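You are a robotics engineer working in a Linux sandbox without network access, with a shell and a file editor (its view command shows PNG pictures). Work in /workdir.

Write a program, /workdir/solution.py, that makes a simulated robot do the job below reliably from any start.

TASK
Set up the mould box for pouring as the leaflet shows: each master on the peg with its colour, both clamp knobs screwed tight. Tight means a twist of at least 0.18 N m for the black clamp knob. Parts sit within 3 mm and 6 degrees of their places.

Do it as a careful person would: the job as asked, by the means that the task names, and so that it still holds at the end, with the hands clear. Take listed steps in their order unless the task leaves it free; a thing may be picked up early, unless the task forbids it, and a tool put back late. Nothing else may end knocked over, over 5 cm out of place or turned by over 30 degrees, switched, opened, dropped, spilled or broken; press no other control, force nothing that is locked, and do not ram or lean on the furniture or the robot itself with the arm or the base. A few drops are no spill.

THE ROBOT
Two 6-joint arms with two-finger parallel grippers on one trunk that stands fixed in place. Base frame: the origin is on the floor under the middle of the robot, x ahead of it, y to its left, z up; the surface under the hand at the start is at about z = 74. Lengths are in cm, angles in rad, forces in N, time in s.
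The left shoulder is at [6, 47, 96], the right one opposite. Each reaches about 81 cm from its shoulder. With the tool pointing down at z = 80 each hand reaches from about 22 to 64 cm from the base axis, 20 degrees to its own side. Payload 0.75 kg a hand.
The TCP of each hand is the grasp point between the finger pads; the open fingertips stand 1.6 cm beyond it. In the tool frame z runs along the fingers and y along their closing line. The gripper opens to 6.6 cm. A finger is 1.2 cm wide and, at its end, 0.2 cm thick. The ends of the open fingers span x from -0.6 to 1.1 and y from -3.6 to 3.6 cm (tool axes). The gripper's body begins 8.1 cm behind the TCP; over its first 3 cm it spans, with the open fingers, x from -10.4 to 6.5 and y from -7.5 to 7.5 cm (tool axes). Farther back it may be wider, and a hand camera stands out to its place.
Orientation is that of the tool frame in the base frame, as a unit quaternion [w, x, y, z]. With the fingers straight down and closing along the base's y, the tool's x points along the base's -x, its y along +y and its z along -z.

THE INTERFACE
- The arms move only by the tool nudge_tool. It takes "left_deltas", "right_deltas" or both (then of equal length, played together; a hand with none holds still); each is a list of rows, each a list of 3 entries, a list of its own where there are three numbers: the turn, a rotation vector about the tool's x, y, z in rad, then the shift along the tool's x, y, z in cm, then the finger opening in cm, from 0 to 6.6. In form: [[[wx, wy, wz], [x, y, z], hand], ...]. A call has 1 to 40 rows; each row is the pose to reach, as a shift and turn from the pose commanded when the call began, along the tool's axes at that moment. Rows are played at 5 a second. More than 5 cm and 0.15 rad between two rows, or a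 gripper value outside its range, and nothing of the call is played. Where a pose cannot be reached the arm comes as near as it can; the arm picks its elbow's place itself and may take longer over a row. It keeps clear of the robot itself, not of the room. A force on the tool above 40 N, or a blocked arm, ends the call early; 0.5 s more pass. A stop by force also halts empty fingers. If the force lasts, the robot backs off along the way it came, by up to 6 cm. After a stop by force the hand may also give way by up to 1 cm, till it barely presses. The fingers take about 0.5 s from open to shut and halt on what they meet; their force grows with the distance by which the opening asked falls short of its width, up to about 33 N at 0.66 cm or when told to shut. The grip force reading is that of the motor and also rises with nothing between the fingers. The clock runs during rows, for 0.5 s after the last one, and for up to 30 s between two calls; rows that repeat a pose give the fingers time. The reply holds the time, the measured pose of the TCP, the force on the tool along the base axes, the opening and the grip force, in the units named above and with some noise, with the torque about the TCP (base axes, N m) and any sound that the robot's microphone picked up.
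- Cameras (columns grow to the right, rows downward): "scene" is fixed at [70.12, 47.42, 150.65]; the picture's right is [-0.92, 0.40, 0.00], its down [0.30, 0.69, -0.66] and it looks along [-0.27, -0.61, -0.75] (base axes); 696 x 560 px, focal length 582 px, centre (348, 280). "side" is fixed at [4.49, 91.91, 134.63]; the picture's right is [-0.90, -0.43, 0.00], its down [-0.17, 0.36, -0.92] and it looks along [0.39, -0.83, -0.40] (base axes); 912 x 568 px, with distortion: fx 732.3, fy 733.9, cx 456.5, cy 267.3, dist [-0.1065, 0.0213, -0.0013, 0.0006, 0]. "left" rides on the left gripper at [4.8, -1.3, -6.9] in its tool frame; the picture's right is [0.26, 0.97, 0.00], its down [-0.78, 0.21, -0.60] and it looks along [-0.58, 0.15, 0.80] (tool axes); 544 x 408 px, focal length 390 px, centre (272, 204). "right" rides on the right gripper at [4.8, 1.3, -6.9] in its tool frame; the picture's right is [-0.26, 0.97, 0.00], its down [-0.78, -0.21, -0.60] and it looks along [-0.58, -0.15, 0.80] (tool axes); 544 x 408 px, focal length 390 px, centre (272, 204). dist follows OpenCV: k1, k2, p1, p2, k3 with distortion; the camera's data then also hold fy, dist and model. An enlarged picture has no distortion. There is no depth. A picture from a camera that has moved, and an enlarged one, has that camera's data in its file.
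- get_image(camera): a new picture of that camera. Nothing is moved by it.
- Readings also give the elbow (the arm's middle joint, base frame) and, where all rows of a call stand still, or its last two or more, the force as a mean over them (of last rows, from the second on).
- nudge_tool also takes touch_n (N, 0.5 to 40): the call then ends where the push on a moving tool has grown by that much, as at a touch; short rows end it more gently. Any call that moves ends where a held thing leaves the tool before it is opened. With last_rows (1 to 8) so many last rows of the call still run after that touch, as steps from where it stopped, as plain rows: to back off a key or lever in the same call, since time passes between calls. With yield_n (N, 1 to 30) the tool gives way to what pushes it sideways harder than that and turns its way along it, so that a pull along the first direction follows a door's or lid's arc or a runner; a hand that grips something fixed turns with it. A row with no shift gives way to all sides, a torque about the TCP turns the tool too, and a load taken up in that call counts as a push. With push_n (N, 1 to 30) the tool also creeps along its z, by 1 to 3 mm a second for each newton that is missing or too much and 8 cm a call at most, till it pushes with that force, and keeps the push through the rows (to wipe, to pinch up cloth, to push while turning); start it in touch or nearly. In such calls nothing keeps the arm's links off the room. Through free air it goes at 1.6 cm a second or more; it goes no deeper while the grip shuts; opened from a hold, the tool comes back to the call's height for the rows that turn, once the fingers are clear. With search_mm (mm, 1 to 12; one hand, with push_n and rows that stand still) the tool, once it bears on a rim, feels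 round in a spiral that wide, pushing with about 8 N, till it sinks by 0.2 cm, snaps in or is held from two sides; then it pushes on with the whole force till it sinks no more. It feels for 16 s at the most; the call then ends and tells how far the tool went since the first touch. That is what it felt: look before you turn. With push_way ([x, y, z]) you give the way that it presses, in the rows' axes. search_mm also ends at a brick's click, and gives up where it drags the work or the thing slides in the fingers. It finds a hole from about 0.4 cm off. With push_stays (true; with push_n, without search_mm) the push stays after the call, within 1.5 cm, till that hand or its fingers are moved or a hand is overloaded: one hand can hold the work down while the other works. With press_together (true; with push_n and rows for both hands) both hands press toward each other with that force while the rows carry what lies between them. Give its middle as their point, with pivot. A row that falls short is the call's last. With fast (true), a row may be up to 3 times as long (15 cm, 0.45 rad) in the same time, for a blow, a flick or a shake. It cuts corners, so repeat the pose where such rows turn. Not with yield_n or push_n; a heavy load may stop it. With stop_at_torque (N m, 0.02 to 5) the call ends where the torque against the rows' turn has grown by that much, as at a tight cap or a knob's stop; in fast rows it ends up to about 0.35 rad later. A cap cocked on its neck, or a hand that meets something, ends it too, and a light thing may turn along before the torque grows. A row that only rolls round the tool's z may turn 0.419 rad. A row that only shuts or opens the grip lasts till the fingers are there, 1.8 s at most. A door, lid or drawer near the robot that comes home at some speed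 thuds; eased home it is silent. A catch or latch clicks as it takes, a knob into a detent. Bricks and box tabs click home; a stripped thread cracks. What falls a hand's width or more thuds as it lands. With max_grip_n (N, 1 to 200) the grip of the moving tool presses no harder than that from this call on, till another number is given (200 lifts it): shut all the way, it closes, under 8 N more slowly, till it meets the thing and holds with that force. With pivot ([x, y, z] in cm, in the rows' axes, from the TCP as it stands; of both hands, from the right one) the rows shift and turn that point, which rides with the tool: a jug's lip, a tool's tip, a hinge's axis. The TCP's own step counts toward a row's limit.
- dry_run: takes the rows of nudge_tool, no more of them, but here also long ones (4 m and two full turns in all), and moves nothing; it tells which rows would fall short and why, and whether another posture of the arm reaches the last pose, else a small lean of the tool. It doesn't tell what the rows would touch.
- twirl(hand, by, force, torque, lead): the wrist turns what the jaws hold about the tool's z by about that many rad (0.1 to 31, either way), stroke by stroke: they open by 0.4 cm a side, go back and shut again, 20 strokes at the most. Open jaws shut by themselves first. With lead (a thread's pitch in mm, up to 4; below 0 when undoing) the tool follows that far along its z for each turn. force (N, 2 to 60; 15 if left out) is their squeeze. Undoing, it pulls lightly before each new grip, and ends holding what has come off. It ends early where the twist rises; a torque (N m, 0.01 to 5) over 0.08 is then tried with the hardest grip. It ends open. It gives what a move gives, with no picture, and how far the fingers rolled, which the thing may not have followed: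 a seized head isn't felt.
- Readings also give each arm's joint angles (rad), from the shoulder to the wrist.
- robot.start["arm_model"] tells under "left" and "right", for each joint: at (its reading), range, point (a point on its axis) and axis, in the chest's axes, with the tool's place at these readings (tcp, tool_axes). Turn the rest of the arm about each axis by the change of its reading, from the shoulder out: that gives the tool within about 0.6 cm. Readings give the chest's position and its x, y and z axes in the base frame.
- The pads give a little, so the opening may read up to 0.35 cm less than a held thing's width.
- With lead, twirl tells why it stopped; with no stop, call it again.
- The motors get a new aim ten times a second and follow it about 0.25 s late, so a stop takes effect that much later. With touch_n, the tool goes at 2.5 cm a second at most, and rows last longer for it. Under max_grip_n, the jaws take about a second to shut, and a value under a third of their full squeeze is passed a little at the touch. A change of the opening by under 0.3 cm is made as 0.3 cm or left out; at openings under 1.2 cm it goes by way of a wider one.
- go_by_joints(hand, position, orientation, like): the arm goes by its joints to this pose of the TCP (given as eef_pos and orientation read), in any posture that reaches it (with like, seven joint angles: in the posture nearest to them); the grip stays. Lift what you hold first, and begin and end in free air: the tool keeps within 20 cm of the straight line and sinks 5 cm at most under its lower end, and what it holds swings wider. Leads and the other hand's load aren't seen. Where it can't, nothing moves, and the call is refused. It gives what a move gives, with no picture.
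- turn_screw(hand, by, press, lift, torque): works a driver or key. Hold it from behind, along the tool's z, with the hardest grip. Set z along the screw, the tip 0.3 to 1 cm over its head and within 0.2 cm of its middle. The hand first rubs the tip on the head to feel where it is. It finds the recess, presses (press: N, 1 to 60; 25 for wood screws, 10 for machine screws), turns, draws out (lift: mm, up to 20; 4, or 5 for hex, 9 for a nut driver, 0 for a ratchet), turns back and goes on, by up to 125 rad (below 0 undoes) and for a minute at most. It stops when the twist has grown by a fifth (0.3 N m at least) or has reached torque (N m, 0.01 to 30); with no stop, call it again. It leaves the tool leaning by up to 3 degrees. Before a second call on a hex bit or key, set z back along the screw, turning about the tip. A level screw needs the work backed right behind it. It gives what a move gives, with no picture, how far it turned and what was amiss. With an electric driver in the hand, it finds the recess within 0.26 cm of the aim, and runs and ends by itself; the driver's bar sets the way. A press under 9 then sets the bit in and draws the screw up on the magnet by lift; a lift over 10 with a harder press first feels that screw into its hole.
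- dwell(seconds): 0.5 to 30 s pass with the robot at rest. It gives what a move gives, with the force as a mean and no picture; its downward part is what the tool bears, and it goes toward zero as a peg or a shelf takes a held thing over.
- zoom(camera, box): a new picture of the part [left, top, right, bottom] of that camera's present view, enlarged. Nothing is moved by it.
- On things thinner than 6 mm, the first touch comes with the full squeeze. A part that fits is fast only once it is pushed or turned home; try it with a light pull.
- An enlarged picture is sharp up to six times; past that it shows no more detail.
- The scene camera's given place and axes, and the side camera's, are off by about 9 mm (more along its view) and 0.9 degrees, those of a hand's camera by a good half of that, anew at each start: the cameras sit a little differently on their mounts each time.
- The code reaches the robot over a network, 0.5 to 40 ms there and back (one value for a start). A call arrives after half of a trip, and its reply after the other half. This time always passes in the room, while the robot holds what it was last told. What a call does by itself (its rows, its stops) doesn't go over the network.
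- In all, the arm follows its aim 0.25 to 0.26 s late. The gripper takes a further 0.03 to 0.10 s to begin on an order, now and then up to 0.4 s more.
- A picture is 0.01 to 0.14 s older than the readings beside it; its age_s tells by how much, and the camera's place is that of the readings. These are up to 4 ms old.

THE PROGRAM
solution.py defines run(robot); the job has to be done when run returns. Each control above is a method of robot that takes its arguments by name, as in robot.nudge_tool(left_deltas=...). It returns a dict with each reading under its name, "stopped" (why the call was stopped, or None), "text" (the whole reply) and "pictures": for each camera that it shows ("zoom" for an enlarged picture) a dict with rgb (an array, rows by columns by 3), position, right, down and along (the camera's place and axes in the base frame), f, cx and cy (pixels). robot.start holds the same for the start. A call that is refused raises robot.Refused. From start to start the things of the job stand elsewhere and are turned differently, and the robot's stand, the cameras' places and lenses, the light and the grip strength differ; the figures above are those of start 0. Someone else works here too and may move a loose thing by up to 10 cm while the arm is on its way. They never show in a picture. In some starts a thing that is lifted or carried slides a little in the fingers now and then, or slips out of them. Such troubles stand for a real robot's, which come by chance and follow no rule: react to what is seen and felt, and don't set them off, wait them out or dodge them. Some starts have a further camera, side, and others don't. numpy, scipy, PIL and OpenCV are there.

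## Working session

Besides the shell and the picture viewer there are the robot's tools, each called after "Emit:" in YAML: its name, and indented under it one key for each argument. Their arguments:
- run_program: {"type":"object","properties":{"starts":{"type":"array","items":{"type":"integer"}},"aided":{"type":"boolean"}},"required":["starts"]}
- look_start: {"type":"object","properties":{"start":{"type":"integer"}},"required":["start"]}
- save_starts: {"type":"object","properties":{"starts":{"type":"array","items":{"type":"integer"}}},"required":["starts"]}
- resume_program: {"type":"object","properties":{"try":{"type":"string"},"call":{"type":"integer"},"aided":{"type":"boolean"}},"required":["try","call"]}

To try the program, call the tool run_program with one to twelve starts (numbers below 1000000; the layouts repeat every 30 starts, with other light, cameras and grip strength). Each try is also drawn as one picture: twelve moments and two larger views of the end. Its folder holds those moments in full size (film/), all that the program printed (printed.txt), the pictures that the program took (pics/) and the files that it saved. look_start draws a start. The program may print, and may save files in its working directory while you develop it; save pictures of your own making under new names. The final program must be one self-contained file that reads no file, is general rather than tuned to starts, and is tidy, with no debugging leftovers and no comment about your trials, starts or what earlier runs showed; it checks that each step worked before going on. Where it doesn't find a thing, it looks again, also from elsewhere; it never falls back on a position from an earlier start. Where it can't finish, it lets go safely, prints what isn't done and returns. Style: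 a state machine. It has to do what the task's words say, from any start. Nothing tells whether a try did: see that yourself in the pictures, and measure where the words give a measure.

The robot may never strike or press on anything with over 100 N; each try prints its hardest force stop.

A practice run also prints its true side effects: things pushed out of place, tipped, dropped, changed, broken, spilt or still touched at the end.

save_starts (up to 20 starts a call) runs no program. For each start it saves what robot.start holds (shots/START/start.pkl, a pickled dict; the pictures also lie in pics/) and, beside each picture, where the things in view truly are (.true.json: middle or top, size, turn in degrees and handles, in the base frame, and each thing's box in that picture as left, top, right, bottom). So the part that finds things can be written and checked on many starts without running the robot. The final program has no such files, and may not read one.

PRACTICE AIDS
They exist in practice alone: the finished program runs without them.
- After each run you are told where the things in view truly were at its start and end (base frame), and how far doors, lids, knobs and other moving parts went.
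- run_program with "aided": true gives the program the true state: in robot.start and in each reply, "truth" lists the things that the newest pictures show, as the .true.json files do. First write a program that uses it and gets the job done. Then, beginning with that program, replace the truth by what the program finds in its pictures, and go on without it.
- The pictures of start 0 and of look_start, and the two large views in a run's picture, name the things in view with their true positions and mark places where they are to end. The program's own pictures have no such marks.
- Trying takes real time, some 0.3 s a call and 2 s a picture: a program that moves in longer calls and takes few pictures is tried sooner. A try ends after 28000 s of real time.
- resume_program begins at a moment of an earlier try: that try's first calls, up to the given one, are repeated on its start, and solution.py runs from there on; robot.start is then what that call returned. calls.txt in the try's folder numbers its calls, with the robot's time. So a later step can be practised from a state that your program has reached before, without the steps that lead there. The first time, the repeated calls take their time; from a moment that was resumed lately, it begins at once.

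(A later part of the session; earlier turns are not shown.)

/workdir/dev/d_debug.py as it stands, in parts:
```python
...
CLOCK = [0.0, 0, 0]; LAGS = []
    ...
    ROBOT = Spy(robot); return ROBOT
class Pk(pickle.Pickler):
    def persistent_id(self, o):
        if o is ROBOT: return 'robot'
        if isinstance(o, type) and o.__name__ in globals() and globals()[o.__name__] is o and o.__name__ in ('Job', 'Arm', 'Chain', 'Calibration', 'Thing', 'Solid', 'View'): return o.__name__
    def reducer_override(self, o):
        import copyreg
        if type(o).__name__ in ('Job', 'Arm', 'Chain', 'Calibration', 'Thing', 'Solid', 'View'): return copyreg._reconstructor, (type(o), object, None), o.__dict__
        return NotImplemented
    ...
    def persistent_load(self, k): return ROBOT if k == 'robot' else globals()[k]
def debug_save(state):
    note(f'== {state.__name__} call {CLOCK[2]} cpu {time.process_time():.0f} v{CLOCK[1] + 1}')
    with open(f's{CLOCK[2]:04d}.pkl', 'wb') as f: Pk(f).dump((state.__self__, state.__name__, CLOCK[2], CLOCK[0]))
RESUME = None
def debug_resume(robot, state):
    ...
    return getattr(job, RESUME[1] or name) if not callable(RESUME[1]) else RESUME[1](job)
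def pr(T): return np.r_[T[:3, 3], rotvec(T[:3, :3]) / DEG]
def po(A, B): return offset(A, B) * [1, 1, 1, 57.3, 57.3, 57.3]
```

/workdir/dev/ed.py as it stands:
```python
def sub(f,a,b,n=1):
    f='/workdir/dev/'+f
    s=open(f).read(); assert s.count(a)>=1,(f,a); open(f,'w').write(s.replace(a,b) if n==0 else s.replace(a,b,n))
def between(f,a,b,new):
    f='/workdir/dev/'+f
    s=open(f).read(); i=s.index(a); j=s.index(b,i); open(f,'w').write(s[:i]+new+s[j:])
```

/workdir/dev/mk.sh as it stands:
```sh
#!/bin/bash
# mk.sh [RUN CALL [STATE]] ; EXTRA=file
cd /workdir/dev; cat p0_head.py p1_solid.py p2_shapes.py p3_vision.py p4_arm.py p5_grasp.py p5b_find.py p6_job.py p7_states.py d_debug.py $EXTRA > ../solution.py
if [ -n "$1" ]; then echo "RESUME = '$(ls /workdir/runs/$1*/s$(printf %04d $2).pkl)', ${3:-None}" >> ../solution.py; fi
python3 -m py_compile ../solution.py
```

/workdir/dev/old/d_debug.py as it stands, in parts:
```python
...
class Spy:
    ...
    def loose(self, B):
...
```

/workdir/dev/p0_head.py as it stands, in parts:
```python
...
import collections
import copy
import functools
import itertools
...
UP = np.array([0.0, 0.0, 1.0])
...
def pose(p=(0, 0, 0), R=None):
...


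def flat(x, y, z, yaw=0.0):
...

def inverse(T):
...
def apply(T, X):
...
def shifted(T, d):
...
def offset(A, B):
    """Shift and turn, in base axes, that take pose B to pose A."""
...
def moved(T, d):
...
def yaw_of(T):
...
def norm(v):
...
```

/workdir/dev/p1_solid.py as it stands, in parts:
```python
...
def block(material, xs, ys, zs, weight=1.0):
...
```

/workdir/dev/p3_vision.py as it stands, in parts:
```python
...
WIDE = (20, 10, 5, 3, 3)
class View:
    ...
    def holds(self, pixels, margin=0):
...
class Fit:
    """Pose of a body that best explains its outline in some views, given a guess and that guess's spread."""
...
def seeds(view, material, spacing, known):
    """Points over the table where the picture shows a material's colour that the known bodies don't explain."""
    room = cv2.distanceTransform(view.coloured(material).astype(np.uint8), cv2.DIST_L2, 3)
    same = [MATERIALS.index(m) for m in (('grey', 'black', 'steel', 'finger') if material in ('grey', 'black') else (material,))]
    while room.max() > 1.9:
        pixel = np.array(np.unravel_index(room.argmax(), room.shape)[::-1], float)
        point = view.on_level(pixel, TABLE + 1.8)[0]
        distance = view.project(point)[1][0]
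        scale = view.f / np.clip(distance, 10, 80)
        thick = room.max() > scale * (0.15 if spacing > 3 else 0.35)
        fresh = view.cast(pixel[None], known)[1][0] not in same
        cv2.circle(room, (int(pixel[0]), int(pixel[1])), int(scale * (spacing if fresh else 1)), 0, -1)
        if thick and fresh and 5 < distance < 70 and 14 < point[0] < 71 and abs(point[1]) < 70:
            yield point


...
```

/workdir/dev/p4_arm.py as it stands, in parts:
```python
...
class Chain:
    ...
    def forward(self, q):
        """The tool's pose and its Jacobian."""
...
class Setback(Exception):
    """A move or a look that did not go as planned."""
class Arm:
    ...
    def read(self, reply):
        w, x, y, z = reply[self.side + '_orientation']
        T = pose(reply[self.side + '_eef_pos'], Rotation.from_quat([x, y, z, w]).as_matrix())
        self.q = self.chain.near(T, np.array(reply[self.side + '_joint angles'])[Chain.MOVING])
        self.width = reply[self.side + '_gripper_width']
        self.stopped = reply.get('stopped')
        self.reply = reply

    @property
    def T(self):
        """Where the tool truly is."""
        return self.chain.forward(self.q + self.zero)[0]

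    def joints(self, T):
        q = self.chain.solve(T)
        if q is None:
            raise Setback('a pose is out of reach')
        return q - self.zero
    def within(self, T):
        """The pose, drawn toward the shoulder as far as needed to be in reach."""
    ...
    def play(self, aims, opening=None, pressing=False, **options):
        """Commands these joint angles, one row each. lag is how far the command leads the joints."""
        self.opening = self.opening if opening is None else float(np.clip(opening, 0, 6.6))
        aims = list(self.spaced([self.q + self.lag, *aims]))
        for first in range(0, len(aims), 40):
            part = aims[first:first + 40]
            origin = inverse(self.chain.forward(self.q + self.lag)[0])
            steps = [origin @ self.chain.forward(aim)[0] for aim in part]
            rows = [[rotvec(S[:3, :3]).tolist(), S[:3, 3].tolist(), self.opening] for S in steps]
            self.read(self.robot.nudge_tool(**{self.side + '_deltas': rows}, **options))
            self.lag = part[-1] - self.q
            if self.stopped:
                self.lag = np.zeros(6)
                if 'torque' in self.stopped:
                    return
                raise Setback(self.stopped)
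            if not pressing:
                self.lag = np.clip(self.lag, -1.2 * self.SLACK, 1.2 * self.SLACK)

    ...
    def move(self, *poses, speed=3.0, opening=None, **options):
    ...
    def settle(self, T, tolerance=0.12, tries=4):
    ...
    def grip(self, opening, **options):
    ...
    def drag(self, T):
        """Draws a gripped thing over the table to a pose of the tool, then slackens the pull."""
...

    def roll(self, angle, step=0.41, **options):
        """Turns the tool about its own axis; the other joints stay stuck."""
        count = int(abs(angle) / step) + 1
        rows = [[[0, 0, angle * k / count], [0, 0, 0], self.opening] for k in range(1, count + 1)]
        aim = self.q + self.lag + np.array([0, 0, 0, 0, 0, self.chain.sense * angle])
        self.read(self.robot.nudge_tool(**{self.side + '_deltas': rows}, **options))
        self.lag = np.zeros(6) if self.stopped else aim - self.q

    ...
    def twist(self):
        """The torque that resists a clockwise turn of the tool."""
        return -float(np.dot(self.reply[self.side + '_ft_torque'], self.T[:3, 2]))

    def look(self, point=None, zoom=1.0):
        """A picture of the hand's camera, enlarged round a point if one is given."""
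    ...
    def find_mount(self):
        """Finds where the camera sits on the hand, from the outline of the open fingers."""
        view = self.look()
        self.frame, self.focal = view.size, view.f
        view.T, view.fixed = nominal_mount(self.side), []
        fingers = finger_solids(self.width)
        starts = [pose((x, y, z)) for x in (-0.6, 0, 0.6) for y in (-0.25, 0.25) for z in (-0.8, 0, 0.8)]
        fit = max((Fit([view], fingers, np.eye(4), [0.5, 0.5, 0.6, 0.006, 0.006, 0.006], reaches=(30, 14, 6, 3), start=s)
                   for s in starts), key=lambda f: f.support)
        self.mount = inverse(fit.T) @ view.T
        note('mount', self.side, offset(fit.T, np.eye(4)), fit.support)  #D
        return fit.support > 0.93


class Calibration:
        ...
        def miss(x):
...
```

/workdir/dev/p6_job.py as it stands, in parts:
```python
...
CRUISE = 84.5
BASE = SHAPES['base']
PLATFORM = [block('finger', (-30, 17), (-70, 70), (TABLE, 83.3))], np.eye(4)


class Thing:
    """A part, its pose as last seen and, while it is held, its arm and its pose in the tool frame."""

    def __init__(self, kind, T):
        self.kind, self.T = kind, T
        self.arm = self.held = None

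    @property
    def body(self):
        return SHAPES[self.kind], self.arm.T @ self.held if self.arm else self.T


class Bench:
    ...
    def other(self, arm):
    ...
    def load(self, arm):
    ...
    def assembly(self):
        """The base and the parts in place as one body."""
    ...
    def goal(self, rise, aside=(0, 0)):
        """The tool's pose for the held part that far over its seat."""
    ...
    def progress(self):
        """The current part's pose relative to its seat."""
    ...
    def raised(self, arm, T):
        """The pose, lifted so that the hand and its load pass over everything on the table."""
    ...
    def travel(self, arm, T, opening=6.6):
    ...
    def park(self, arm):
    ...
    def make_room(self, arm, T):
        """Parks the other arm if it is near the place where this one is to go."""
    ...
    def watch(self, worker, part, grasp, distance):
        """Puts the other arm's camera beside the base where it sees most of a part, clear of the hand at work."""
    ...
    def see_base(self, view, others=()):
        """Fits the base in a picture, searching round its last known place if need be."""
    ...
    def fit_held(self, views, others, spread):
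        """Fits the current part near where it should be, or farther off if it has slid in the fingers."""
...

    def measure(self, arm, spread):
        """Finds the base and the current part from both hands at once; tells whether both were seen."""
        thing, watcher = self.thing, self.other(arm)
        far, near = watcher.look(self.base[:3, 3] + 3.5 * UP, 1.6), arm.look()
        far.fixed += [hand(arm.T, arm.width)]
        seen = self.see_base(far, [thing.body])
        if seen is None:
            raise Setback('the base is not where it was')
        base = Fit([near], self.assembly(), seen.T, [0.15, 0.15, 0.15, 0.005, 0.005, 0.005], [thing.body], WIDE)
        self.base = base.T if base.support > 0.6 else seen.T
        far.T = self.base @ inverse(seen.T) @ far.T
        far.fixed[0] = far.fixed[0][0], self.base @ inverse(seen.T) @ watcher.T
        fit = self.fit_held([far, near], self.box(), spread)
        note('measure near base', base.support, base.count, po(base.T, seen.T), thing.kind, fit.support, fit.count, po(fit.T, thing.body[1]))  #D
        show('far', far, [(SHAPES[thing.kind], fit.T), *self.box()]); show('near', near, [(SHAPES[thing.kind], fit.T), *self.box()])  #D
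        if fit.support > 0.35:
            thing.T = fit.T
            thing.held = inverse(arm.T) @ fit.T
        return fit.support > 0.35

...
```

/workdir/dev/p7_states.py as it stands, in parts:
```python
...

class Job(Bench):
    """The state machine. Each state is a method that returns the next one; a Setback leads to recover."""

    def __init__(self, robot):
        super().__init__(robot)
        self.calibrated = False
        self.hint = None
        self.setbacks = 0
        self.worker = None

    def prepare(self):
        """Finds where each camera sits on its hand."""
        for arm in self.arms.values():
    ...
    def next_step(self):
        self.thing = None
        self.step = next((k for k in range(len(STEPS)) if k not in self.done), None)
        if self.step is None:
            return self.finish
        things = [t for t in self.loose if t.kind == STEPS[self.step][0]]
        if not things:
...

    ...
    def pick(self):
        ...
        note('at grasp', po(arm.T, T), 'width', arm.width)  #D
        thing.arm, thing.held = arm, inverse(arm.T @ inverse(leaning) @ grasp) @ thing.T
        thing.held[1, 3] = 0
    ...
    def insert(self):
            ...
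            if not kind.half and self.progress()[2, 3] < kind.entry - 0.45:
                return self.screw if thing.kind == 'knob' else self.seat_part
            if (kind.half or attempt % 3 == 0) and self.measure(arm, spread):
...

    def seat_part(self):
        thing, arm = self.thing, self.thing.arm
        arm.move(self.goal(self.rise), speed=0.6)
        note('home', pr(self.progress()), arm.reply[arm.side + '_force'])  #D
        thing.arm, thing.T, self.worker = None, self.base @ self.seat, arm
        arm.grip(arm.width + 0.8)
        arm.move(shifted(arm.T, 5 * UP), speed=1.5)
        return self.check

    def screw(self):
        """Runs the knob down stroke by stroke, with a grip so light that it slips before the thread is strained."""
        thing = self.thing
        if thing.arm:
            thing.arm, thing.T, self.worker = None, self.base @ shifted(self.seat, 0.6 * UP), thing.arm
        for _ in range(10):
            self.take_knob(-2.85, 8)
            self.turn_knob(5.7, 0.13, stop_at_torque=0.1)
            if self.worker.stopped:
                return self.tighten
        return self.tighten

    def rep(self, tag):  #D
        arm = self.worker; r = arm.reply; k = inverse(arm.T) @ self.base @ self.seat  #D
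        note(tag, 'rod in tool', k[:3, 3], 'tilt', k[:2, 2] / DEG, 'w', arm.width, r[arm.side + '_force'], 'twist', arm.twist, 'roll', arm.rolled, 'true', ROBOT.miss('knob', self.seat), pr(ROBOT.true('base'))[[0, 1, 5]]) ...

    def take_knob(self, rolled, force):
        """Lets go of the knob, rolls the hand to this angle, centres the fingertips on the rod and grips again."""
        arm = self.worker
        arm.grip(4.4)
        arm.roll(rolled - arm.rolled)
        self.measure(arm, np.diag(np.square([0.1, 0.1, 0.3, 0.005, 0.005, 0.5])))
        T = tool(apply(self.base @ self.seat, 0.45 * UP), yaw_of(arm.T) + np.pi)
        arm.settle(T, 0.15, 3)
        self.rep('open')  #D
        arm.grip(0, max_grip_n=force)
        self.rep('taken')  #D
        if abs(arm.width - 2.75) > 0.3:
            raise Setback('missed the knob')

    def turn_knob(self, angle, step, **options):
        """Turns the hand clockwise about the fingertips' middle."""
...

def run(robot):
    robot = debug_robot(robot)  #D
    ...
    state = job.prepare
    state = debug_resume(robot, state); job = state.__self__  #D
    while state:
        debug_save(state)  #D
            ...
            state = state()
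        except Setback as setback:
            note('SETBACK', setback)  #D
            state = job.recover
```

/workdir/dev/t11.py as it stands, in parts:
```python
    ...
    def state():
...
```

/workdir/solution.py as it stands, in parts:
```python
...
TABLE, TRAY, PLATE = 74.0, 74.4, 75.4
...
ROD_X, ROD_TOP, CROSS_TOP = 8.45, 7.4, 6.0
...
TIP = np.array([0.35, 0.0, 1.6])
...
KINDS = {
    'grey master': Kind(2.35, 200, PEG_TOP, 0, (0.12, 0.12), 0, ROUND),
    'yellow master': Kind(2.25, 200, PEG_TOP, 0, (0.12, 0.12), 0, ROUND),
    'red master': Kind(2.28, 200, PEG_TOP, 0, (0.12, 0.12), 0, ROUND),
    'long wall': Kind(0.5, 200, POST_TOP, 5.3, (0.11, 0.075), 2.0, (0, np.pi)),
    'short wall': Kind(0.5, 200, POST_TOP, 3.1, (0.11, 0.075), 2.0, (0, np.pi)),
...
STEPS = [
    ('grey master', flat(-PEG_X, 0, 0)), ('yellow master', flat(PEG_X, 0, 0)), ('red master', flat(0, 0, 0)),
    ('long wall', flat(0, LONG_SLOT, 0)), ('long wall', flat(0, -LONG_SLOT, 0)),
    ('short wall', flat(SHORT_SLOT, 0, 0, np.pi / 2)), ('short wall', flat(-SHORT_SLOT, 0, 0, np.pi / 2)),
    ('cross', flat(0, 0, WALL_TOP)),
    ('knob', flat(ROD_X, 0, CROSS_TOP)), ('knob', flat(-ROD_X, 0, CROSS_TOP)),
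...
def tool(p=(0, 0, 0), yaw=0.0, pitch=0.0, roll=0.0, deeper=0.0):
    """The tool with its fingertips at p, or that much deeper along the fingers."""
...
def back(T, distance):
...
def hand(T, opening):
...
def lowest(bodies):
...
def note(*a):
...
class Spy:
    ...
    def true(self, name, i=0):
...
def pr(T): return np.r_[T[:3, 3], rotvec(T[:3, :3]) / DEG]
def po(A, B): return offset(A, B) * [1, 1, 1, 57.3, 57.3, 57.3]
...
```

```bash
cd /workdir/dev; mkdir -p old/c6; cp p*.py old/c6/; cat > e1.py <<'EOF'
from ed import *
# arm: rows that fall short, twist about the read axis
sub('p4_arm.py', """        self.stopped = reply.get('stopped')
""", """        self.stopped = reply.get('stopped')
        self.blocked = 'as far as the arm can' in reply.get('text', '')
""")
sub('p4_arm.py', """                raise Setback(self.stopped)
            if not pressing:
""", """                raise Setback(self.stopped)
            if self.blocked or not pressing:
""")
between('p4_arm.py', "    def roll(self, angle", "    @property\n    def rolled", '''    def roll(self, angle):
        """Turns the tool about its own axis; the other joints stay stuck."""
        count = int(abs(angle) / 0.41) + 1
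        rows = [[[0, 0, angle * k / count], [0, 0, 0], self.opening] for k in range(1, count + 1)]
        aim = self.q + self.lag + np.array([0, 0, 0, 0, 0, self.chain.sense * angle])
        self.read(self.robot.nudge_tool(**{self.side + '_deltas': rows}))
        self.lag = np.zeros(6) if self.stopped or self.blocked else aim - self.q
        if self.stopped:
            raise Setback(self.stopped)

''')
sub('p4_arm.py', "self.T[:3, 2]))\n\n    def look", "self.chain.forward(self.q)[0][:3, 2]))\n\n    def look")
sub('p4_arm.py', "return fit.support > 0.93", "return fit.support > 0.9")
sub('p3_vision.py', "14 < point[0] < 71", "18.5 < point[0] < 71")
# bench
sub('p6_job.py', """PLATFORM = [block('finger', (-30, 17), (-70, 70), (TABLE, 83.3))], np.eye(4)""",
 """PLATFORM = [block('finger', (-30, 17), (-70, 70), (TABLE, 83.3)), block('finger', (-30, 9.6), (-70, 70), (83.3, 110))], np.eye(4)""")
between('p6_job.py', "class Thing:", "    @property\n    def body", '''class Thing:
    """A part, its pose as last seen and, while it is held, its arm and its pose in the tool frame."""

    def __init__(self, kind, T):
        self.kind, self.T = kind, T
        self.arm = self.held = self.taken_from = None
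        self.placed = False
        self.turned = 0.0

''')
between('p6_job.py', "    def measure(self, arm, spread):", "        fit = self.fit_held([far, near]", '''    def sight(self, arm):
        """Finds the base from both hands at once, and returns both views in the working hand's reckoning."""
        watcher, part = self.other(arm), self.thing.body
        far, near = watcher.look(self.base[:3, 3] + 3.5 * UP, 1.6), arm.look()
        far.fixed += [hand(arm.T, arm.width)]
        seen = self.see_base(far, [part])
        if seen is None:
            raise Setback('the base is not where it was')
        base = Fit([near], self.assembly(), seen.T, [0.15, 0.15, 0.15, 0.005, 0.005, 0.005], [part], WIDE)
        self.base = base.T if base.support > 0.6 else seen.T
        note('near base', base.support, base.count, po(base.T, seen.T))  #D
        far.T = self.base @ inverse(seen.T) @ far.T
        far.fixed[0] = far.fixed[0][0], self.base @ inverse(seen.T) @ watcher.T
        return far, near

    def measure(self, arm, spread):
        """Finds the base and the current part from both hands at once; tells whether the part was seen."""
        thing, (far, near) = self.thing, self.sight(arm)
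''')
sub('p6_job.py', "note('measure near base', base.support, base.count, po(base.T, seen.T), thing.kind,", "note('measure', thing.kind,")
# states
sub('p7_states.py', "        thing.arm, thing.held = arm, inverse(", "        thing.taken_from, self.worker = T, arm\n        thing.arm, thing.held = arm, inverse(")
sub('p7_states.py', "return self.screw if thing.kind == 'knob' else self.seat_part", "return self.seat_part", 0)
between('p7_states.py', "    def seat_part(self):", "def run(robot):", '''    def seat_part(self):
        """Lets the part down to its seat and lets go of it."""
        thing, arm = self.thing, self.worker
        if thing.kind != 'knob':
            arm.move(self.goal(self.rise), speed=0.6)
        note('home', pr(self.progress()), arm.reply[arm.side + '_force'])  #D
        if thing.kind == 'cross':
            self.make_way_for_knobs(arm)
        thing.arm, thing.T, thing.placed = None, self.base @ self.seat, True
        if thing.kind == 'knob':
            return self.screw
        arm.grip(arm.width + 0.8)
        arm.move(shifted(arm.T, 5 * UP), speed=1.5)
        return self.check

    def make_way_for_knobs(self, arm):
        """Slides the box by its cross to where the hand can reach both rods and turn right round over them."""
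        near, far = sorted(apply(self.base, [(ROD_X, 0, 0), (-ROD_X, 0, 0)]), key=lambda p: p[0])
        way, start = np.array([max(21.8 - near[0], 0), min(-2.5 - far[1], 0), 0]), arm.T
        if norm(way) > 0.5:
            arm.drag(shifted(start, way))
            self.base = moved(self.base, offset(arm.T, start) * [1, 1, 0, 0, 0, 1])

    def check(self):
        """Looks whether the part sits in its place; if not, it is taken up again."""
        thing, kind = self.thing, KINDS[self.thing.kind]
        if not self.measure(self.worker, np.diag(np.square([0.3, 0.3, 0.5, 0.05, 0.05, 0.05 if kind.half else 1e-3]))):
            if self.setbacks < 2:
                raise Setback(f'the {thing.kind} is not to be seen in its place')
            return self.mislaid
        ends = apply(self.progress(), [(-kind.half, 0, 0), (kind.half, 0, 0)])
        note('CHECK', thing.kind, pr(self.progress()), ends[:, 2], 'true', ROBOT.miss(thing.kind, self.seat))  #D
        if ends[:, 2].max() > 0.55 or norm(self.progress()[:2, 3]) > 0.6:
            thing.placed = False
            raise Setback(f'the {thing.kind} is not home')
        return self.tick_off

    def tick_off(self):
        self.loose.remove(self.thing)
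        self.done.add(self.step)
        self.setbacks = 0
        return self.next_step

    def screw(self):
        """Runs the knob down stroke by stroke, with a light grip, till the twist rises at the thread's end."""
        thing, arm = self.thing, self.worker
        if thing.turned > 4 * THREAD:
            raise Setback('the knob does not come tight')
        for _ in range(9):
            if not self.take_knob(-2.85, 11):
                return self.mislaid
            start, count = arm.rolled, int((2.85 - arm.rolled) / 0.13)
            turns = [pose(TIP) @ flat(0, 0, 0, 0.13 * k) @ pose(-TIP) for k in range(1, count + 1)]
            arm.move(*(arm.T @ T for T in turns), speed=4, stop_at_torque=0.1)
            thing.turned += max(arm.rolled - start, 2)
            self.rep('turned')  #D
            if arm.stopped and thing.turned > THREAD / 2:
                break
        return self.tighten

    def rep(self, tag):  #D
        arm = self.worker; k = inverse(arm.T) @ self.base @ self.seat; m = ROBOT.miss('knob', self.seat)  #D
        note(tag, 'rod', k[:3, 3], 'w', arm.width, 'twist', arm.twist, 'roll', arm.rolled, 'turned', self.thing.turned, 'true', None if m is None else m[[2, 5]], pr(ROBOT.true('base'))[[0, 1, 5]])  #D

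    def take_knob(self, rolled, force):
        """Lets go of the knob, rolls the hand to this angle and grips again, centred on the rod; tells whether it holds."""
        arm = self.worker
        arm.grip(4.4)
        arm.roll(rolled - arm.rolled)
        self.thing.T = self.base @ shifted(self.seat, 0.3 * UP)
        self.sight(arm)
        arm.settle(tool(apply(self.base @ self.seat, 0.45 * UP), yaw_of(arm.T) + np.pi), 0.15, 3)
        arm.grip(0, max_grip_n=force)
        if arm.width < 1.5:
            arm.grip(4.4)
            return False
        if abs(arm.width - 2.75) > 0.3:
            raise Setback('a bad grip on the knob')
        return True

    def tighten(self):
        """Turns the knob home with the hardest grip, and tries it again from fresh grips."""
        arm, peaks = self.worker, []
        while len(peaks) < 3 or (min(peaks[-2:]) < FIRM and len(peaks) < 6):
            if not self.take_knob(-1.2 + 0.35 * (len(peaks) % 3), 200):
                return self.mislaid
            peaks.append(self.wring())
            self.rep(f'wrung {peaks[-1]:.2f}')  #D
            if peaks[-1] < TIGHT:
                return self.screw
        if np.median(peaks[-3:]) < TIGHT + 0.08:
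            raise Setback('the fingers slip on the knob')
        arm.grip(4.4)
        arm.move(shifted(arm.T, 4 * UP), speed=1.5)
        return self.tick_off

    def wring(self):
        """Turns in small steps till the twist is firm or the fingers have passed a lobe; returns the highest twist."""
        arm, start, peak = self.worker, self.worker.rolled, 0.0
        trace = []  #D
        for _ in range(45):
            arm.roll(np.clip((FIRM + 0.08 - arm.twist) / 7, 0.018, 0.05))
            trace.append(round(100 * arm.twist))  #D
            peak = max(peak, arm.twist)
            if peak > FIRM or arm.rolled - start > (1.1 if peak > TIGHT - 0.05 else 0.4):
                break
        note('trace', *trace)  #D
        arm.play([arm.q])
        return peak

    def revisit(self):
        """Brings both hands back to a part that was let go in its place."""
        thing, arm = self.thing, self.worker
        over = tool(apply(self.base, self.seat[:3, 3] * [1, 1, 0]) + 10.5 * UP, -arm.sign * 0.7)
        self.watch(arm, thing.body, inverse(thing.T) @ over, 30 + 2 * self.setbacks)
        self.travel(arm, arm.within(over), 4.4)
        return self.screw if thing.kind == 'knob' else self.check

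    def recover(self):
        """Brings both hands back into free air, and takes the job up where it stands."""
        thing = self.thing
        self.setbacks += 1
        if thing and thing.arm and not self.holds():
            thing.T, thing.arm, self.lost = thing.body[1], None, True
        if self.setbacks > 6:
            return self.give_up
        self.withdraw()
        if self.lost:
            return self.mislaid
        if thing and thing.arm:
            return self.carry
        if thing and thing.placed:
            return self.revisit
        return self.survey if self.calibrated else self.find_base

    def withdraw(self):
        """Lifts the hands straight up, opening an empty one a little first, and parks them."""
        for arm in self.arms.values():
            if lowest([hand(arm.T, arm.width)]) < CRUISE - 0.5:
                if not self.load(arm):
                    arm.grip(max(arm.width, 0.6) + 0.8)
                arm.move(self.raised(arm, arm.T), speed=1.5)
        for arm in sorted(self.arms.values(), key=lambda a: -a.sign * a.T[1, 3]):
            self.park(arm)

    def give_up(self):
        """Sets a held part down where it was taken from, and draws the hands back."""
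        thing = self.thing
        with contextlib.suppress(*self.troubles):
            if thing and thing.arm:
                arm = thing.arm
                self.make_room(arm, thing.taken_from)
                self.travel(arm, arm.within(shifted(thing.taken_from, 3 * UP)))
                arm.move(shifted(thing.taken_from, 0.2 * UP), speed=0.8)
                thing.arm = None
        with contextlib.suppress(*self.troubles):
            self.withdraw()
        print('Not done:', ', '.join(kind for k, (kind, _) in enumerate(STEPS) if k not in self.done))
        return None

    def finish(self):
        self.withdraw()
        print('The mould box is set up.')
        return None


''')
sub('p7_states.py', """        self.worker = None
""", """        self.worker = None
        self.lost = False
        self.troubles = Setback, robot.Refused, np.linalg.LinAlgError
""")
sub('p7_states.py', """        self.thing = None
        return self.survey
""", """        self.thing, self.lost = None, False
        return self.survey
""")
sub('p7_states.py', """        except Setback as setback:
            note('SETBACK', setback)  #D
""", """        except job.troubles as trouble:
            note('SETBACK', trouble)  #D
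            print('Setback:', trouble)
""")
sub('p7_states.py', "class Job(Bench):", '''THREAD = 38.0              # how far a knob turns from the thread's start to the cross
TIGHT, FIRM = 0.18, 0.37   # N m: the twist asked for, and the reading aimed at, which has the wrist's friction in it


class Job(Bench):''')
sub('p0_head.py', "import copy\n", "import contextlib\nimport copy\n")
EOF
python3 e1.py
cat > t16.py <<'EOF'
_tick = Job.tick_off
def tick_off(self):
    if self.step == 9:
        arm = self.worker
        for k in range(2):
            self.take_knob(-1.2 + 0.5 * k, 200); tr = []
            for _ in range(30):
                arm.roll(0.04); tr.append(round(100 * arm.twist))
            note('STRIP', *tr); self.rep('stripped'); arm.play([arm.q])
        arm.grip(4.4); arm.move(shifted(arm.T, 4 * UP), speed=1.5)
    return _tick(self)
Job.tick_off = tick_off
EOF
EXTRA=t16.py ./mk.sh; python3 -m pyflakes ../solution.py 2>/dev/null | head; grep -n "def clearance" -A22 p1_solid.py
```

```text
57:def clearance(bodies, others):
58-    """A lower bound of the distance between two lists of (solids, pose); below zero where they may overlap."""
59-    least = 3.0
60-    for solids, A in bodies:
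61-        for obstacles, B in others:
62-            T = inverse(B) @ A
63-            for a in solids:
64-                points = apply(T, a.points)
65-                low, high = points.min(0), points.max(0)
66-                for b in obstacles:
67-                    gap = max((low - b.high).max(), (b.low - high).max())
68-                    if gap < least:
69-                        least = min(least, max(gap, b.height(points), a.height(apply(inverse(T), b.points))))
70-    return least
71-
72-
73-def block(material, xs, ys, zs, weight=1.0):
74-    return Solid(material, [(x, y, z) for x in xs for y in ys for z in zs], weight)
75-
76-
77-def lathe(material, profile, x=0.0, y=0.0, weight=1.0, facets=32):
78-    angles = np.arange(facets) * 2 * np.pi / facets
79-    return Solid(material, [(x + r * np.cos(a), y + r * np.sin(a), z) for r, z in profile for a in angles], weight)
```

Emit:
run_program:
  starts: [44,45,46,47,48,49]
  aided: true

```text
start 44: the program crashed; ended at 0 s after 0 calls; force stops 0; side effects: none; picture: runs/029_start44/film.png
truly, at the start (base frame, cm): mould box base middle [51.9, -7.8, 78.4], turned -164.0 degrees; grey nozzle master middle [48.0, 15.8, 76.1], turned -90.0 degrees; red nose master middle [48.0, 28.2, 76.2], turned -90.0 degrees; yellow tank master middle [48.0, 22.0, 76.2], turned -90.0 degrees; long mould wall middle [66.0, 25.5, 77.0], turned -90.0 degrees; short mould wall middle [55.5, 27.5, 77.0], turned -90.0 degrees; long mould wall middle [61.0, 25.5, 77.0], turned -90.0 degrees; short mould wall middle [55.5, 17.5, 77.0], turned -90.0 degrees; green clamp cross middle [61.5, -31.8, 75.7], turned -87.0 degrees; orange pouring cup middle [48.3, -26.4, 76.3], turned -87.0 degrees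; black clamp knob middle [48.6, -33.2, 75.2], turned -87.0 degrees; black clamp knob middle [48.9, -39.4, 75.2], turned -87.0 degrees; cream mould tray middle [56.0, 22.0, 74.7], turned -90.0 degrees; grey mould tray middle [54.6, -32.2, 74.8], turned -87.0 degrees; blue t-shirt middle [53.7, 50.8, 78.6], its own corners (two of the hem, then the upper outer ends) [[54.3, 53.5, 78.6], [44.5, 49.6, 74.1], [52.2, 53.3, 74.1], [60.3, 39.2, 74.1]], the middle of its top edge [52.7, 47.7, 74.7], 12% lying open
truly, at the end (base frame, cm): mould box base middle [51.9, -7.8, 78.4], turned -164.0 degrees; grey nozzle master middle [48.0, 15.8, 76.1], turned -90.0 degrees; red nose master middle [48.0, 28.2, 76.2], turned -90.0 degrees; yellow tank master middle [48.0, 22.0, 76.2], turned -90.0 degrees; long mould wall middle [66.0, 25.5, 77.0], turned -90.0 degrees; short mould wall middle [55.5, 27.5, 77.0], turned -90.0 degrees; long mould wall middle [61.0, 25.5, 77.0], turned -90.0 degrees; short mould wall middle [55.5, 17.5, 77.0], turned -90.0 degrees; green clamp cross middle [61.5, -31.8, 75.7], turned -87.0 degrees; orange pouring cup middle [48.3, -26.4, 76.3], turned -87.0 degrees; black clamp knob middle [48.6, -33.2, 75.2], turned -87.0 degrees; black clamp knob middle [48.9, -39.4, 75.2], turned -87.0 degrees; cream mould tray middle [56.0, 22.0, 74.7], turned -90.0 degrees; grey mould tray middle [54.6, -32.2, 74.8], turned -87.0 degrees; blue t-shirt middle [53.7, 50.8, 78.6], its own corners (two of the hem, then the upper outer ends) [[54.3, 53.5, 78.6], [44.5, 49.6, 74.1], [52.2, 53.3, 74.1], [60.3, 39.2, 74.1]], the middle of its top edge [52.7, 47.7, 74.7], 12% lying open
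Traceback (most recent call last):
  File "solution.py", line 1619, in run
    debug_save(state)  #D
    ~~~~~~~~~~^^^^^^^
  File "solution.py", line 1696, in debug_save
    with open(f's{CLOCK[2]:04d}.pkl', 'wb') as f: Pk(f).dump((state.__self__, state.__name__, CLOCK[2], CLOCK[0]))
                                                  ~~~~~~~~~~^^^^^^^^^^^^^^^^^^^^^^^^^^^^^^^^^^^^^^^^^^^^^^^^^^^^^^
_pickle.PicklingError: Can't pickle <class '<run_path>.Setback'>: import of module '<run_path>' failed

start 45: the program crashed; ended at 0 s after 0 calls; force stops 0; side effects: none; picture: runs/029_start45/film.png
truly, at the start (base frame, cm): mould box base middle [56.5, -3.9, 78.4], turned 123.0 degrees; grey nozzle master middle [48.0, 15.8, 76.1], turned -90.0 degrees; red nose master middle [48.0, 28.2, 76.2], turned -90.0 degrees; yellow tank master middle [48.0, 22.0, 76.2], turned -90.0 degrees; long mould wall middle [66.0, 25.5, 77.0], turned -90.0 degrees; short mould wall middle [55.5, 27.5, 77.0], turned -90.0 degrees; long mould wall middle [61.0, 25.5, 77.0], turned -90.0 degrees; short mould wall middle [55.5, 17.5, 77.0], turned -90.0 degrees; green clamp cross middle [61.5, -29.4, 75.7], turned -84.0 degrees; orange pouring cup middle [48.0, -24.7, 76.3], turned -84.0 degrees; black clamp knob middle [48.6, -31.5, 75.2], turned -84.0 degrees; black clamp knob middle [49.3, -37.7, 75.2], turned -84.0 degrees; grey mould tray middle [54.5, -30.1, 74.8], turned -84.0 degrees; cream mould tray middle [56.0, 22.0, 74.7], turned -90.0 degrees
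truly, at the end (base frame, cm): mould box base middle [56.5, -3.9, 78.4], turned 123.0 degrees; grey nozzle master middle [48.0, 15.8, 76.1], turned -90.0 degrees; red nose master middle [48.0, 28.2, 76.2], turned -90.0 degrees; yellow tank master middle [48.0, 22.0, 76.2], turned -90.0 degrees; long mould wall middle [66.0, 25.5, 77.0], turned -90.0 degrees; short mould wall middle [55.5, 27.5, 77.0], turned -90.0 degrees; long mould wall middle [61.0, 25.5, 77.0], turned -90.0 degrees; short mould wall middle [55.5, 17.5, 77.0], turned -90.0 degrees; green clamp cross middle [61.5, -29.4, 75.7], turned -84.0 degrees; orange pouring cup middle [48.0, -24.7, 76.3], turned -84.0 degrees; black clamp knob middle [48.6, -31.5, 75.2], turned -84.0 degrees; black clamp knob middle [49.3, -37.7, 75.2], turned -84.0 degrees; grey mould tray middle [54.5, -30.1, 74.8], turned -84.0 degrees; cream mould tray middle [56.0, 22.0, 74.7], turned -90.0 degrees
Traceback (most recent call last):
  File "solution.py", line 1619, in run
    debug_save(state)  #D
    ~~~~~~~~~~^^^^^^^
  File "solution.py", line 1696, in debug_save
    with open(f's{CLOCK[2]:04d}.pkl', 'wb') as f: Pk(f).dump((state.__self__, state.__name__, CLOCK[2], CLOCK[0]))
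                                                  ~~~~~~~~~~^^^^^^^^^^^^^^^^^^^^^^^^^^^^^^^^^^^^^^^^^^^^^^^^^^^^^^
_pickle.PicklingError: Can't pickle <class '<run_path>.Setback'>: import of module '<run_path>' failed

start 46: the program crashed; ended at 0 s after 0 calls; force stops 0; side effects: none; picture: runs/029_start46/film.png
truly, at the start (base frame, cm): mould box base middle [52.5, -8.2, 78.4], turned -41.0 degrees; grey nozzle master middle [48.0, 10.8, 76.1], turned -90.0 degrees; red nose master middle [48.0, 23.2, 76.2], turned -90.0 degrees; yellow tank master middle [48.0, 17.0, 76.2], turned -90.0 degrees; long mould wall middle [66.0, 20.5, 77.0], turned -90.0 degrees; short mould wall middle [55.5, 22.5, 77.0], turned -90.0 degrees; long mould wall middle [61.0, 20.5, 77.0], turned -90.0 degrees; short mould wall middle [55.5, 12.5, 77.0], turned -90.0 degrees; green clamp cross middle [61.0, -37.3, 75.7], turned -90.0 degrees; orange pouring cup middle [48.0, -31.4, 76.3], turned -90.0 degrees; black clamp knob middle [48.0, -38.2, 75.2], turned -90.0 degrees; black clamp knob middle [48.1, -44.4, 75.2], turned -90.0 degrees; cream mould tray middle [56.0, 17.0, 74.7], turned -90.0 degrees; grey mould tray middle [54.0, -37.4, 74.8], turned -90.0 degrees
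truly, at the end (base frame, cm): mould box base middle [52.5, -8.2, 78.4], turned -41.0 degrees; grey nozzle master middle [48.0, 10.8, 76.1], turned -90.0 degrees; red nose master middle [48.0, 23.2, 76.2], turned -90.0 degrees; yellow tank master middle [48.0, 17.0, 76.2], turned -90.0 degrees; long mould wall middle [66.0, 20.5, 77.0], turned -90.0 degrees; short mould wall middle [55.5, 22.5, 77.0], turned -90.0 degrees; long mould wall middle [61.0, 20.5, 77.0], turned -90.0 degrees; short mould wall middle [55.5, 12.5, 77.0], turned -90.0 degrees; green clamp cross middle [61.0, -37.3, 75.7], turned -90.0 degrees; orange pouring cup middle [48.0, -31.4, 76.3], turned -90.0 degrees; black clamp knob middle [48.0, -38.2, 75.2], turned -90.0 degrees; black clamp knob middle [48.1, -44.4, 75.2], turned -90.0 degrees; cream mould tray middle [56.0, 17.0, 74.7], turned -90.0 degrees; grey mould tray middle [54.0, -37.4, 74.8], turned -90.0 degrees
Traceback (most recent call last):
  File "solution.py", line 1619, in run
    debug_save(state)  #D
    ~~~~~~~~~~^^^^^^^
  File "solution.py", line 1696, in debug_save
    with open(f's{CLOCK[2]:04d}.pkl', 'wb') as f: Pk(f).dump((state.__self__, state.__name__, CLOCK[2], CLOCK[0]))
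                                                  ~~~~~~~~~~^^^^^^^^^^^^^^^^^^^^^^^^^^^^^^^^^^^^^^^^^^^^^^^^^^^^^^
_pickle.PicklingError: Can't pickle <class '<run_path>.Setback'>: import of module '<run_path>' failed

start 47: the program crashed; ended at 0 s after 0 calls; force stops 0; side effects: none; picture: runs/029_start47/film.png
truly, at the start (base frame, cm): mould box base middle [51.4, -5.6, 78.4], turned -79.0 degrees; grey nozzle master middle [48.0, 15.8, 76.1], turned -90.0 degrees; red nose master middle [48.0, 28.2, 76.2], turned -90.0 degrees; yellow tank master middle [48.0, 22.0, 76.2], turned -90.0 degrees; long mould wall middle [66.0, 25.5, 77.0], turned -90.0 degrees; short mould wall middle [55.5, 27.5, 77.0], turned -90.0 degrees; long mould wall middle [61.0, 25.5, 77.0], turned -90.0 degrees; short mould wall middle [55.5, 17.5, 77.0], turned -90.0 degrees; green clamp cross middle [61.1, -31.4, 75.7], turned -83.0 degrees; orange pouring cup middle [47.5, -27.1, 76.3], turned -83.0 degrees; black clamp knob middle [48.3, -33.8, 75.2], turned -83.0 degrees; black clamp knob middle [49.1, -40.0, 75.2], turned -83.0 degrees; cream mould tray middle [56.0, 22.0, 74.7], turned -90.0 degrees; grey mould tray middle [54.2, -32.3, 74.8], turned -83.0 degrees
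truly, at the end (base frame, cm): mould box base middle [51.4, -5.6, 78.4], turned -79.0 degrees; grey nozzle master middle [48.0, 15.8, 76.1], turned -90.0 degrees; red nose master middle [48.0, 28.2, 76.2], turned -90.0 degrees; yellow tank master middle [48.0, 22.0, 76.2], turned -90.0 degrees; long mould wall middle [66.0, 25.5, 77.0], turned -90.0 degrees; short mould wall middle [55.5, 27.5, 77.0], turned -90.0 degrees; long mould wall middle [61.0, 25.5, 77.0], turned -90.0 degrees; short mould wall middle [55.5, 17.5, 77.0], turned -90.0 degrees; green clamp cross middle [61.1, -31.4, 75.7], turned -83.0 degrees; orange pouring cup middle [47.5, -27.1, 76.3], turned -83.0 degrees; black clamp knob middle [48.3, -33.8, 75.2], turned -83.0 degrees; black clamp knob middle [49.1, -40.0, 75.2], turned -83.0 degrees; cream mould tray middle [56.0, 22.0, 74.7], turned -90.0 degrees; grey mould tray middle [54.2, -32.3, 74.8], turned -83.0 degrees
Traceback (most recent call last):
  File "solution.py", line 1619, in run
    debug_save(state)  #D
    ~~~~~~~~~~^^^^^^^
  File "solution.py", line 1696, in debug_save
    with open(f's{CLOCK[2]:04d}.pkl', 'wb') as f: Pk(f).dump((state.__self__, state.__name__, CLOCK[2], CLOCK[0]))
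                                                  ~~~~~~~~~~^^^^^^^^^^^^^^^^^^^^^^^^^^^^^^^^^^^^^^^^^^^^^^^^^^^^^^
_pickle.PicklingError: Can't pickle <class '<run_path>.Setback'>: import of module '<run_path>' failed

start 48: the program crashed; ended at 0 s after 0 calls; force stops 0; side effects: none; picture: runs/029_start48/film.png
truly, at the start (base frame, cm): mould box base middle [51.7, -13.9, 78.4], turned 172.0 degrees; grey nozzle master middle [48.3, 4.9, 76.1], turned -89.0 degrees; red nose master middle [48.1, 17.3, 76.2], turned -89.0 degrees; yellow tank master middle [48.2, 11.1, 76.2], turned -89.0 degrees; long mould wall middle [66.2, 14.8, 77.0], turned -89.0 degrees; short mould wall middle [55.6, 16.7, 77.0], turned -89.0 degrees; long mould wall middle [61.2, 14.8, 77.0], turned -89.0 degrees; short mould wall middle [55.7, 6.7, 77.0], turned -89.0 degrees; green clamp cross middle [61.7, -38.8, 75.7], turned -96.0 degrees; orange pouring cup middle [49.4, -31.3, 76.3], turned -96.0 degrees; black clamp knob middle [48.7, -38.1, 75.2], turned -96.0 degrees; black clamp knob middle [48.0, -44.2, 75.2], turned -96.0 degrees; grey mould tray middle [54.7, -38.0, 74.8], turned -96.0 degrees; cream mould tray middle [56.2, 11.2, 74.7], turned -89.0 degrees; blue t-shirt middle [53.7, 40.8, 78.6], its own corners (two of the hem, then the upper outer ends) [[54.3, 43.5, 78.6], [44.5, 39.6, 74.1], [52.2, 43.3, 74.1], [60.3, 29.2, 74.1]], the middle of its top edge [52.7, 37.7, 74.7], 12% lying open
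truly, at the end (base frame, cm): mould box base middle [51.7, -13.9, 78.4], turned 172.0 degrees; grey nozzle master middle [48.3, 4.9, 76.1], turned -89.0 degrees; red nose master middle [48.1, 17.3, 76.2], turned -89.0 degrees; yellow tank master middle [48.2, 11.1, 76.2], turned -89.0 degrees; long mould wall middle [66.2, 14.8, 77.0], turned -89.0 degrees; short mould wall middle [55.6, 16.7, 77.0], turned -89.0 degrees; long mould wall middle [61.2, 14.8, 77.0], turned -89.0 degrees; short mould wall middle [55.7, 6.7, 77.0], turned -89.0 degrees; green clamp cross middle [61.7, -38.8, 75.7], turned -96.0 degrees; orange pouring cup middle [49.4, -31.3, 76.3], turned -96.0 degrees; black clamp knob middle [48.7, -38.1, 75.2], turned -96.0 degrees; black clamp knob middle [48.0, -44.2, 75.2], turned -96.0 degrees; grey mould tray middle [54.7, -38.0, 74.8], turned -96.0 degrees; cream mould tray middle [56.2, 11.2, 74.7], turned -89.0 degrees; blue t-shirt middle [53.7, 40.8, 78.6], its own corners (two of the hem, then the upper outer ends) [[54.3, 43.5, 78.6], [44.5, 39.6, 74.1], [52.2, 43.3, 74.1], [60.3, 29.2, 74.1]], the middle of its top edge [52.7, 37.7, 74.7], 12% lying open
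Traceback (most recent call last):
  File "solution.py", line 1619, in run
    debug_save(state)  #D
    ~~~~~~~~~~^^^^^^^
  File "solution.py", line 1696, in debug_save
    with open(f's{CLOCK[2]:04d}.pkl', 'wb') as f: Pk(f).dump((state.__self__, state.__name__, CLOCK[2], CLOCK[0]))
                                                  ~~~~~~~~~~^^^^^^^^^^^^^^^^^^^^^^^^^^^^^^^^^^^^^^^^^^^^^^^^^^^^^^
_pickle.PicklingError: Can't pickle <class '<run_path>.Setback'>: import of module '<run_path>' failed

start 49: the program crashed; ended at 0 s after 0 calls; force stops 0; side effects: none; picture: runs/029_start49/film.png
truly, at the start (base frame, cm): mould box base middle [56.6, 4.7, 78.4], turned 79.0 degrees; grey nozzle master middle [48.0, 25.8, 76.1], turned -90.0 degrees; red nose master middle [48.0, 38.2, 76.2], turned -90.0 degrees; yellow tank master middle [48.0, 32.0, 76.2], turned -90.0 degrees; long mould wall middle [66.0, 35.5, 77.0], turned -90.0 degrees; short mould wall middle [55.5, 37.5, 77.0], turned -90.0 degrees; long mould wall middle [61.0, 35.5, 77.0], turned -90.0 degrees; short mould wall middle [55.5, 27.5, 77.0], turned -90.0 degrees; green clamp cross middle [61.7, -21.2, 75.7], turned -95.0 degrees; orange pouring cup middle [49.2, -14.2, 76.3], turned -95.0 degrees; black clamp knob middle [48.7, -21.0, 75.2], turned -95.0 degrees; black clamp knob middle [48.2, -27.1, 75.2], turned -95.0 degrees; cream mould tray middle [56.0, 32.0, 74.7], turned -90.0 degrees; grey mould tray middle [54.7, -20.6, 74.8], turned -95.0 degrees
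truly, at the end (base frame, cm): mould box base middle [56.6, 4.7, 78.4], turned 79.0 degrees; grey nozzle master middle [48.0, 25.8, 76.1], turned -90.0 degrees; red nose master middle [48.0, 38.2, 76.2], turned -90.0 degrees; yellow tank master middle [48.0, 32.0, 76.2], turned -90.0 degrees; long mould wall middle [66.0, 35.5, 77.0], turned -90.0 degrees; short mould wall middle [55.5, 37.5, 77.0], turned -90.0 degrees; long mould wall middle [61.0, 35.5, 77.0], turned -90.0 degrees; short mould wall middle [55.5, 27.5, 77.0], turned -90.0 degrees; green clamp cross middle [61.7, -21.2, 75.7], turned -95.0 degrees; orange pouring cup middle [49.2, -14.2, 76.3], turned -95.0 degrees; black clamp knob middle [48.7, -21.0, 75.2], turned -95.0 degrees; black clamp knob middle [48.2, -27.1, 75.2], turned -95.0 degrees; cream mould tray middle [56.0, 32.0, 74.7], turned -90.0 degrees; grey mould tray middle [54.7, -20.6, 74.8], turned -95.0 degrees
Traceback (most recent call last):
  File "solution.py", line 1619, in run
    debug_save(state)  #D
    ~~~~~~~~~~^^^^^^^
  File "solution.py", line 1696, in debug_save
    with open(f's{CLOCK[2]:04d}.pkl', 'wb') as f: Pk(f).dump((state.__self__, state.__name__, CLOCK[2], CLOCK[0]))
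                                                  ~~~~~~~~~~^^^^^^^^^^^^^^^^^^^^^^^^^^^^^^^^^^^^^^^^^^^^^^^^^^^^^^
_pickle.PicklingError: Can't pickle <class '<run_path>.Setback'>: import of module '<run_path>' failed
```

```bash
cd /workdir/dev; python3 - <<'EOF'
from ed import *
between('d_debug.py', "class Pk(pickle.Pickler):", "def pr(T)", '''def debug_save(state):
    note(f'== {state.__name__} call {CLOCK[2]} cpu {time.process_time():.0f} v{CLOCK[1] + 1}')
''')
sub('p7_states.py', "    state = debug_resume(robot, state); job = state.__self__  #D\n", "")
EOF
EXTRA=t16.py ./mk.sh; rm -rf ../runs/029*; cat > lint.py <<'EOF'
"""names used but never defined; self attributes/methods never set"""
import ast, builtins, sys
t = ast.parse(open(sys.argv[1] if len(sys.argv) > 1 else '/workdir/solution.py').read())
defined, used, attrs, selfused = set(dir(builtins)), {}, set(), {}
for n in ast.walk(t):
    if isinstance(n, (ast.FunctionDef, ast.ClassDef)): defined.add(n.name); attrs.add(n.name)
    elif isinstance(n, ast.arg): defined.add(n.arg)
    elif isinstance(n, ast.alias): defined.add((n.asname or n.name).split('.')[0])
    elif isinstance(n, ast.ExceptHandler) and n.name: defined.add(n.name)
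    elif isinstance(n, ast.Name):
        if isinstance(n.ctx, ast.Store): defined.add(n.id); attrs.add(n.id)
        else: used.setdefault(n.id, n.lineno)
    elif isinstance(n, ast.Attribute):
        if isinstance(n.ctx, ast.Store): attrs.add(n.attr)
        elif isinstance(n.value, ast.Name) and n.value.id in ('self', 'arm', 'thing', 'view', 'job', 'fit'): selfused.setdefault(n.attr, n.lineno)
print('undefined', {k: v for k, v in used.items() if k not in defined}, {k: v for k, v in selfused.items() if k not in attrs})
allattr = {n.attr for n in ast.walk(t) if isinstance(n, ast.Attribute) and isinstance(n.ctx, ast.Load)}
print('unused', [n.name for n in ast.walk(t) if isinstance(n, ast.FunctionDef) and n.name not in used and n.name not in allattr and not n.name.startswith('__')],
      [x.id for n in t.body if isinstance(n, ast.Assign) for x in ast.walk(n) if isinstance(x, ast.Name) and isinstance(x.ctx, ast.Store) and x.id not in used])
EOF
python3 lint.py; df -h /workdir | tail -1
```

```text
undefined {} {'get_image': 1661, '__dict__': 1643}
unused ['tilt_of', 'run'] ['LAGS']
/dev/vda        252G  5.3G   76G   7% /
```

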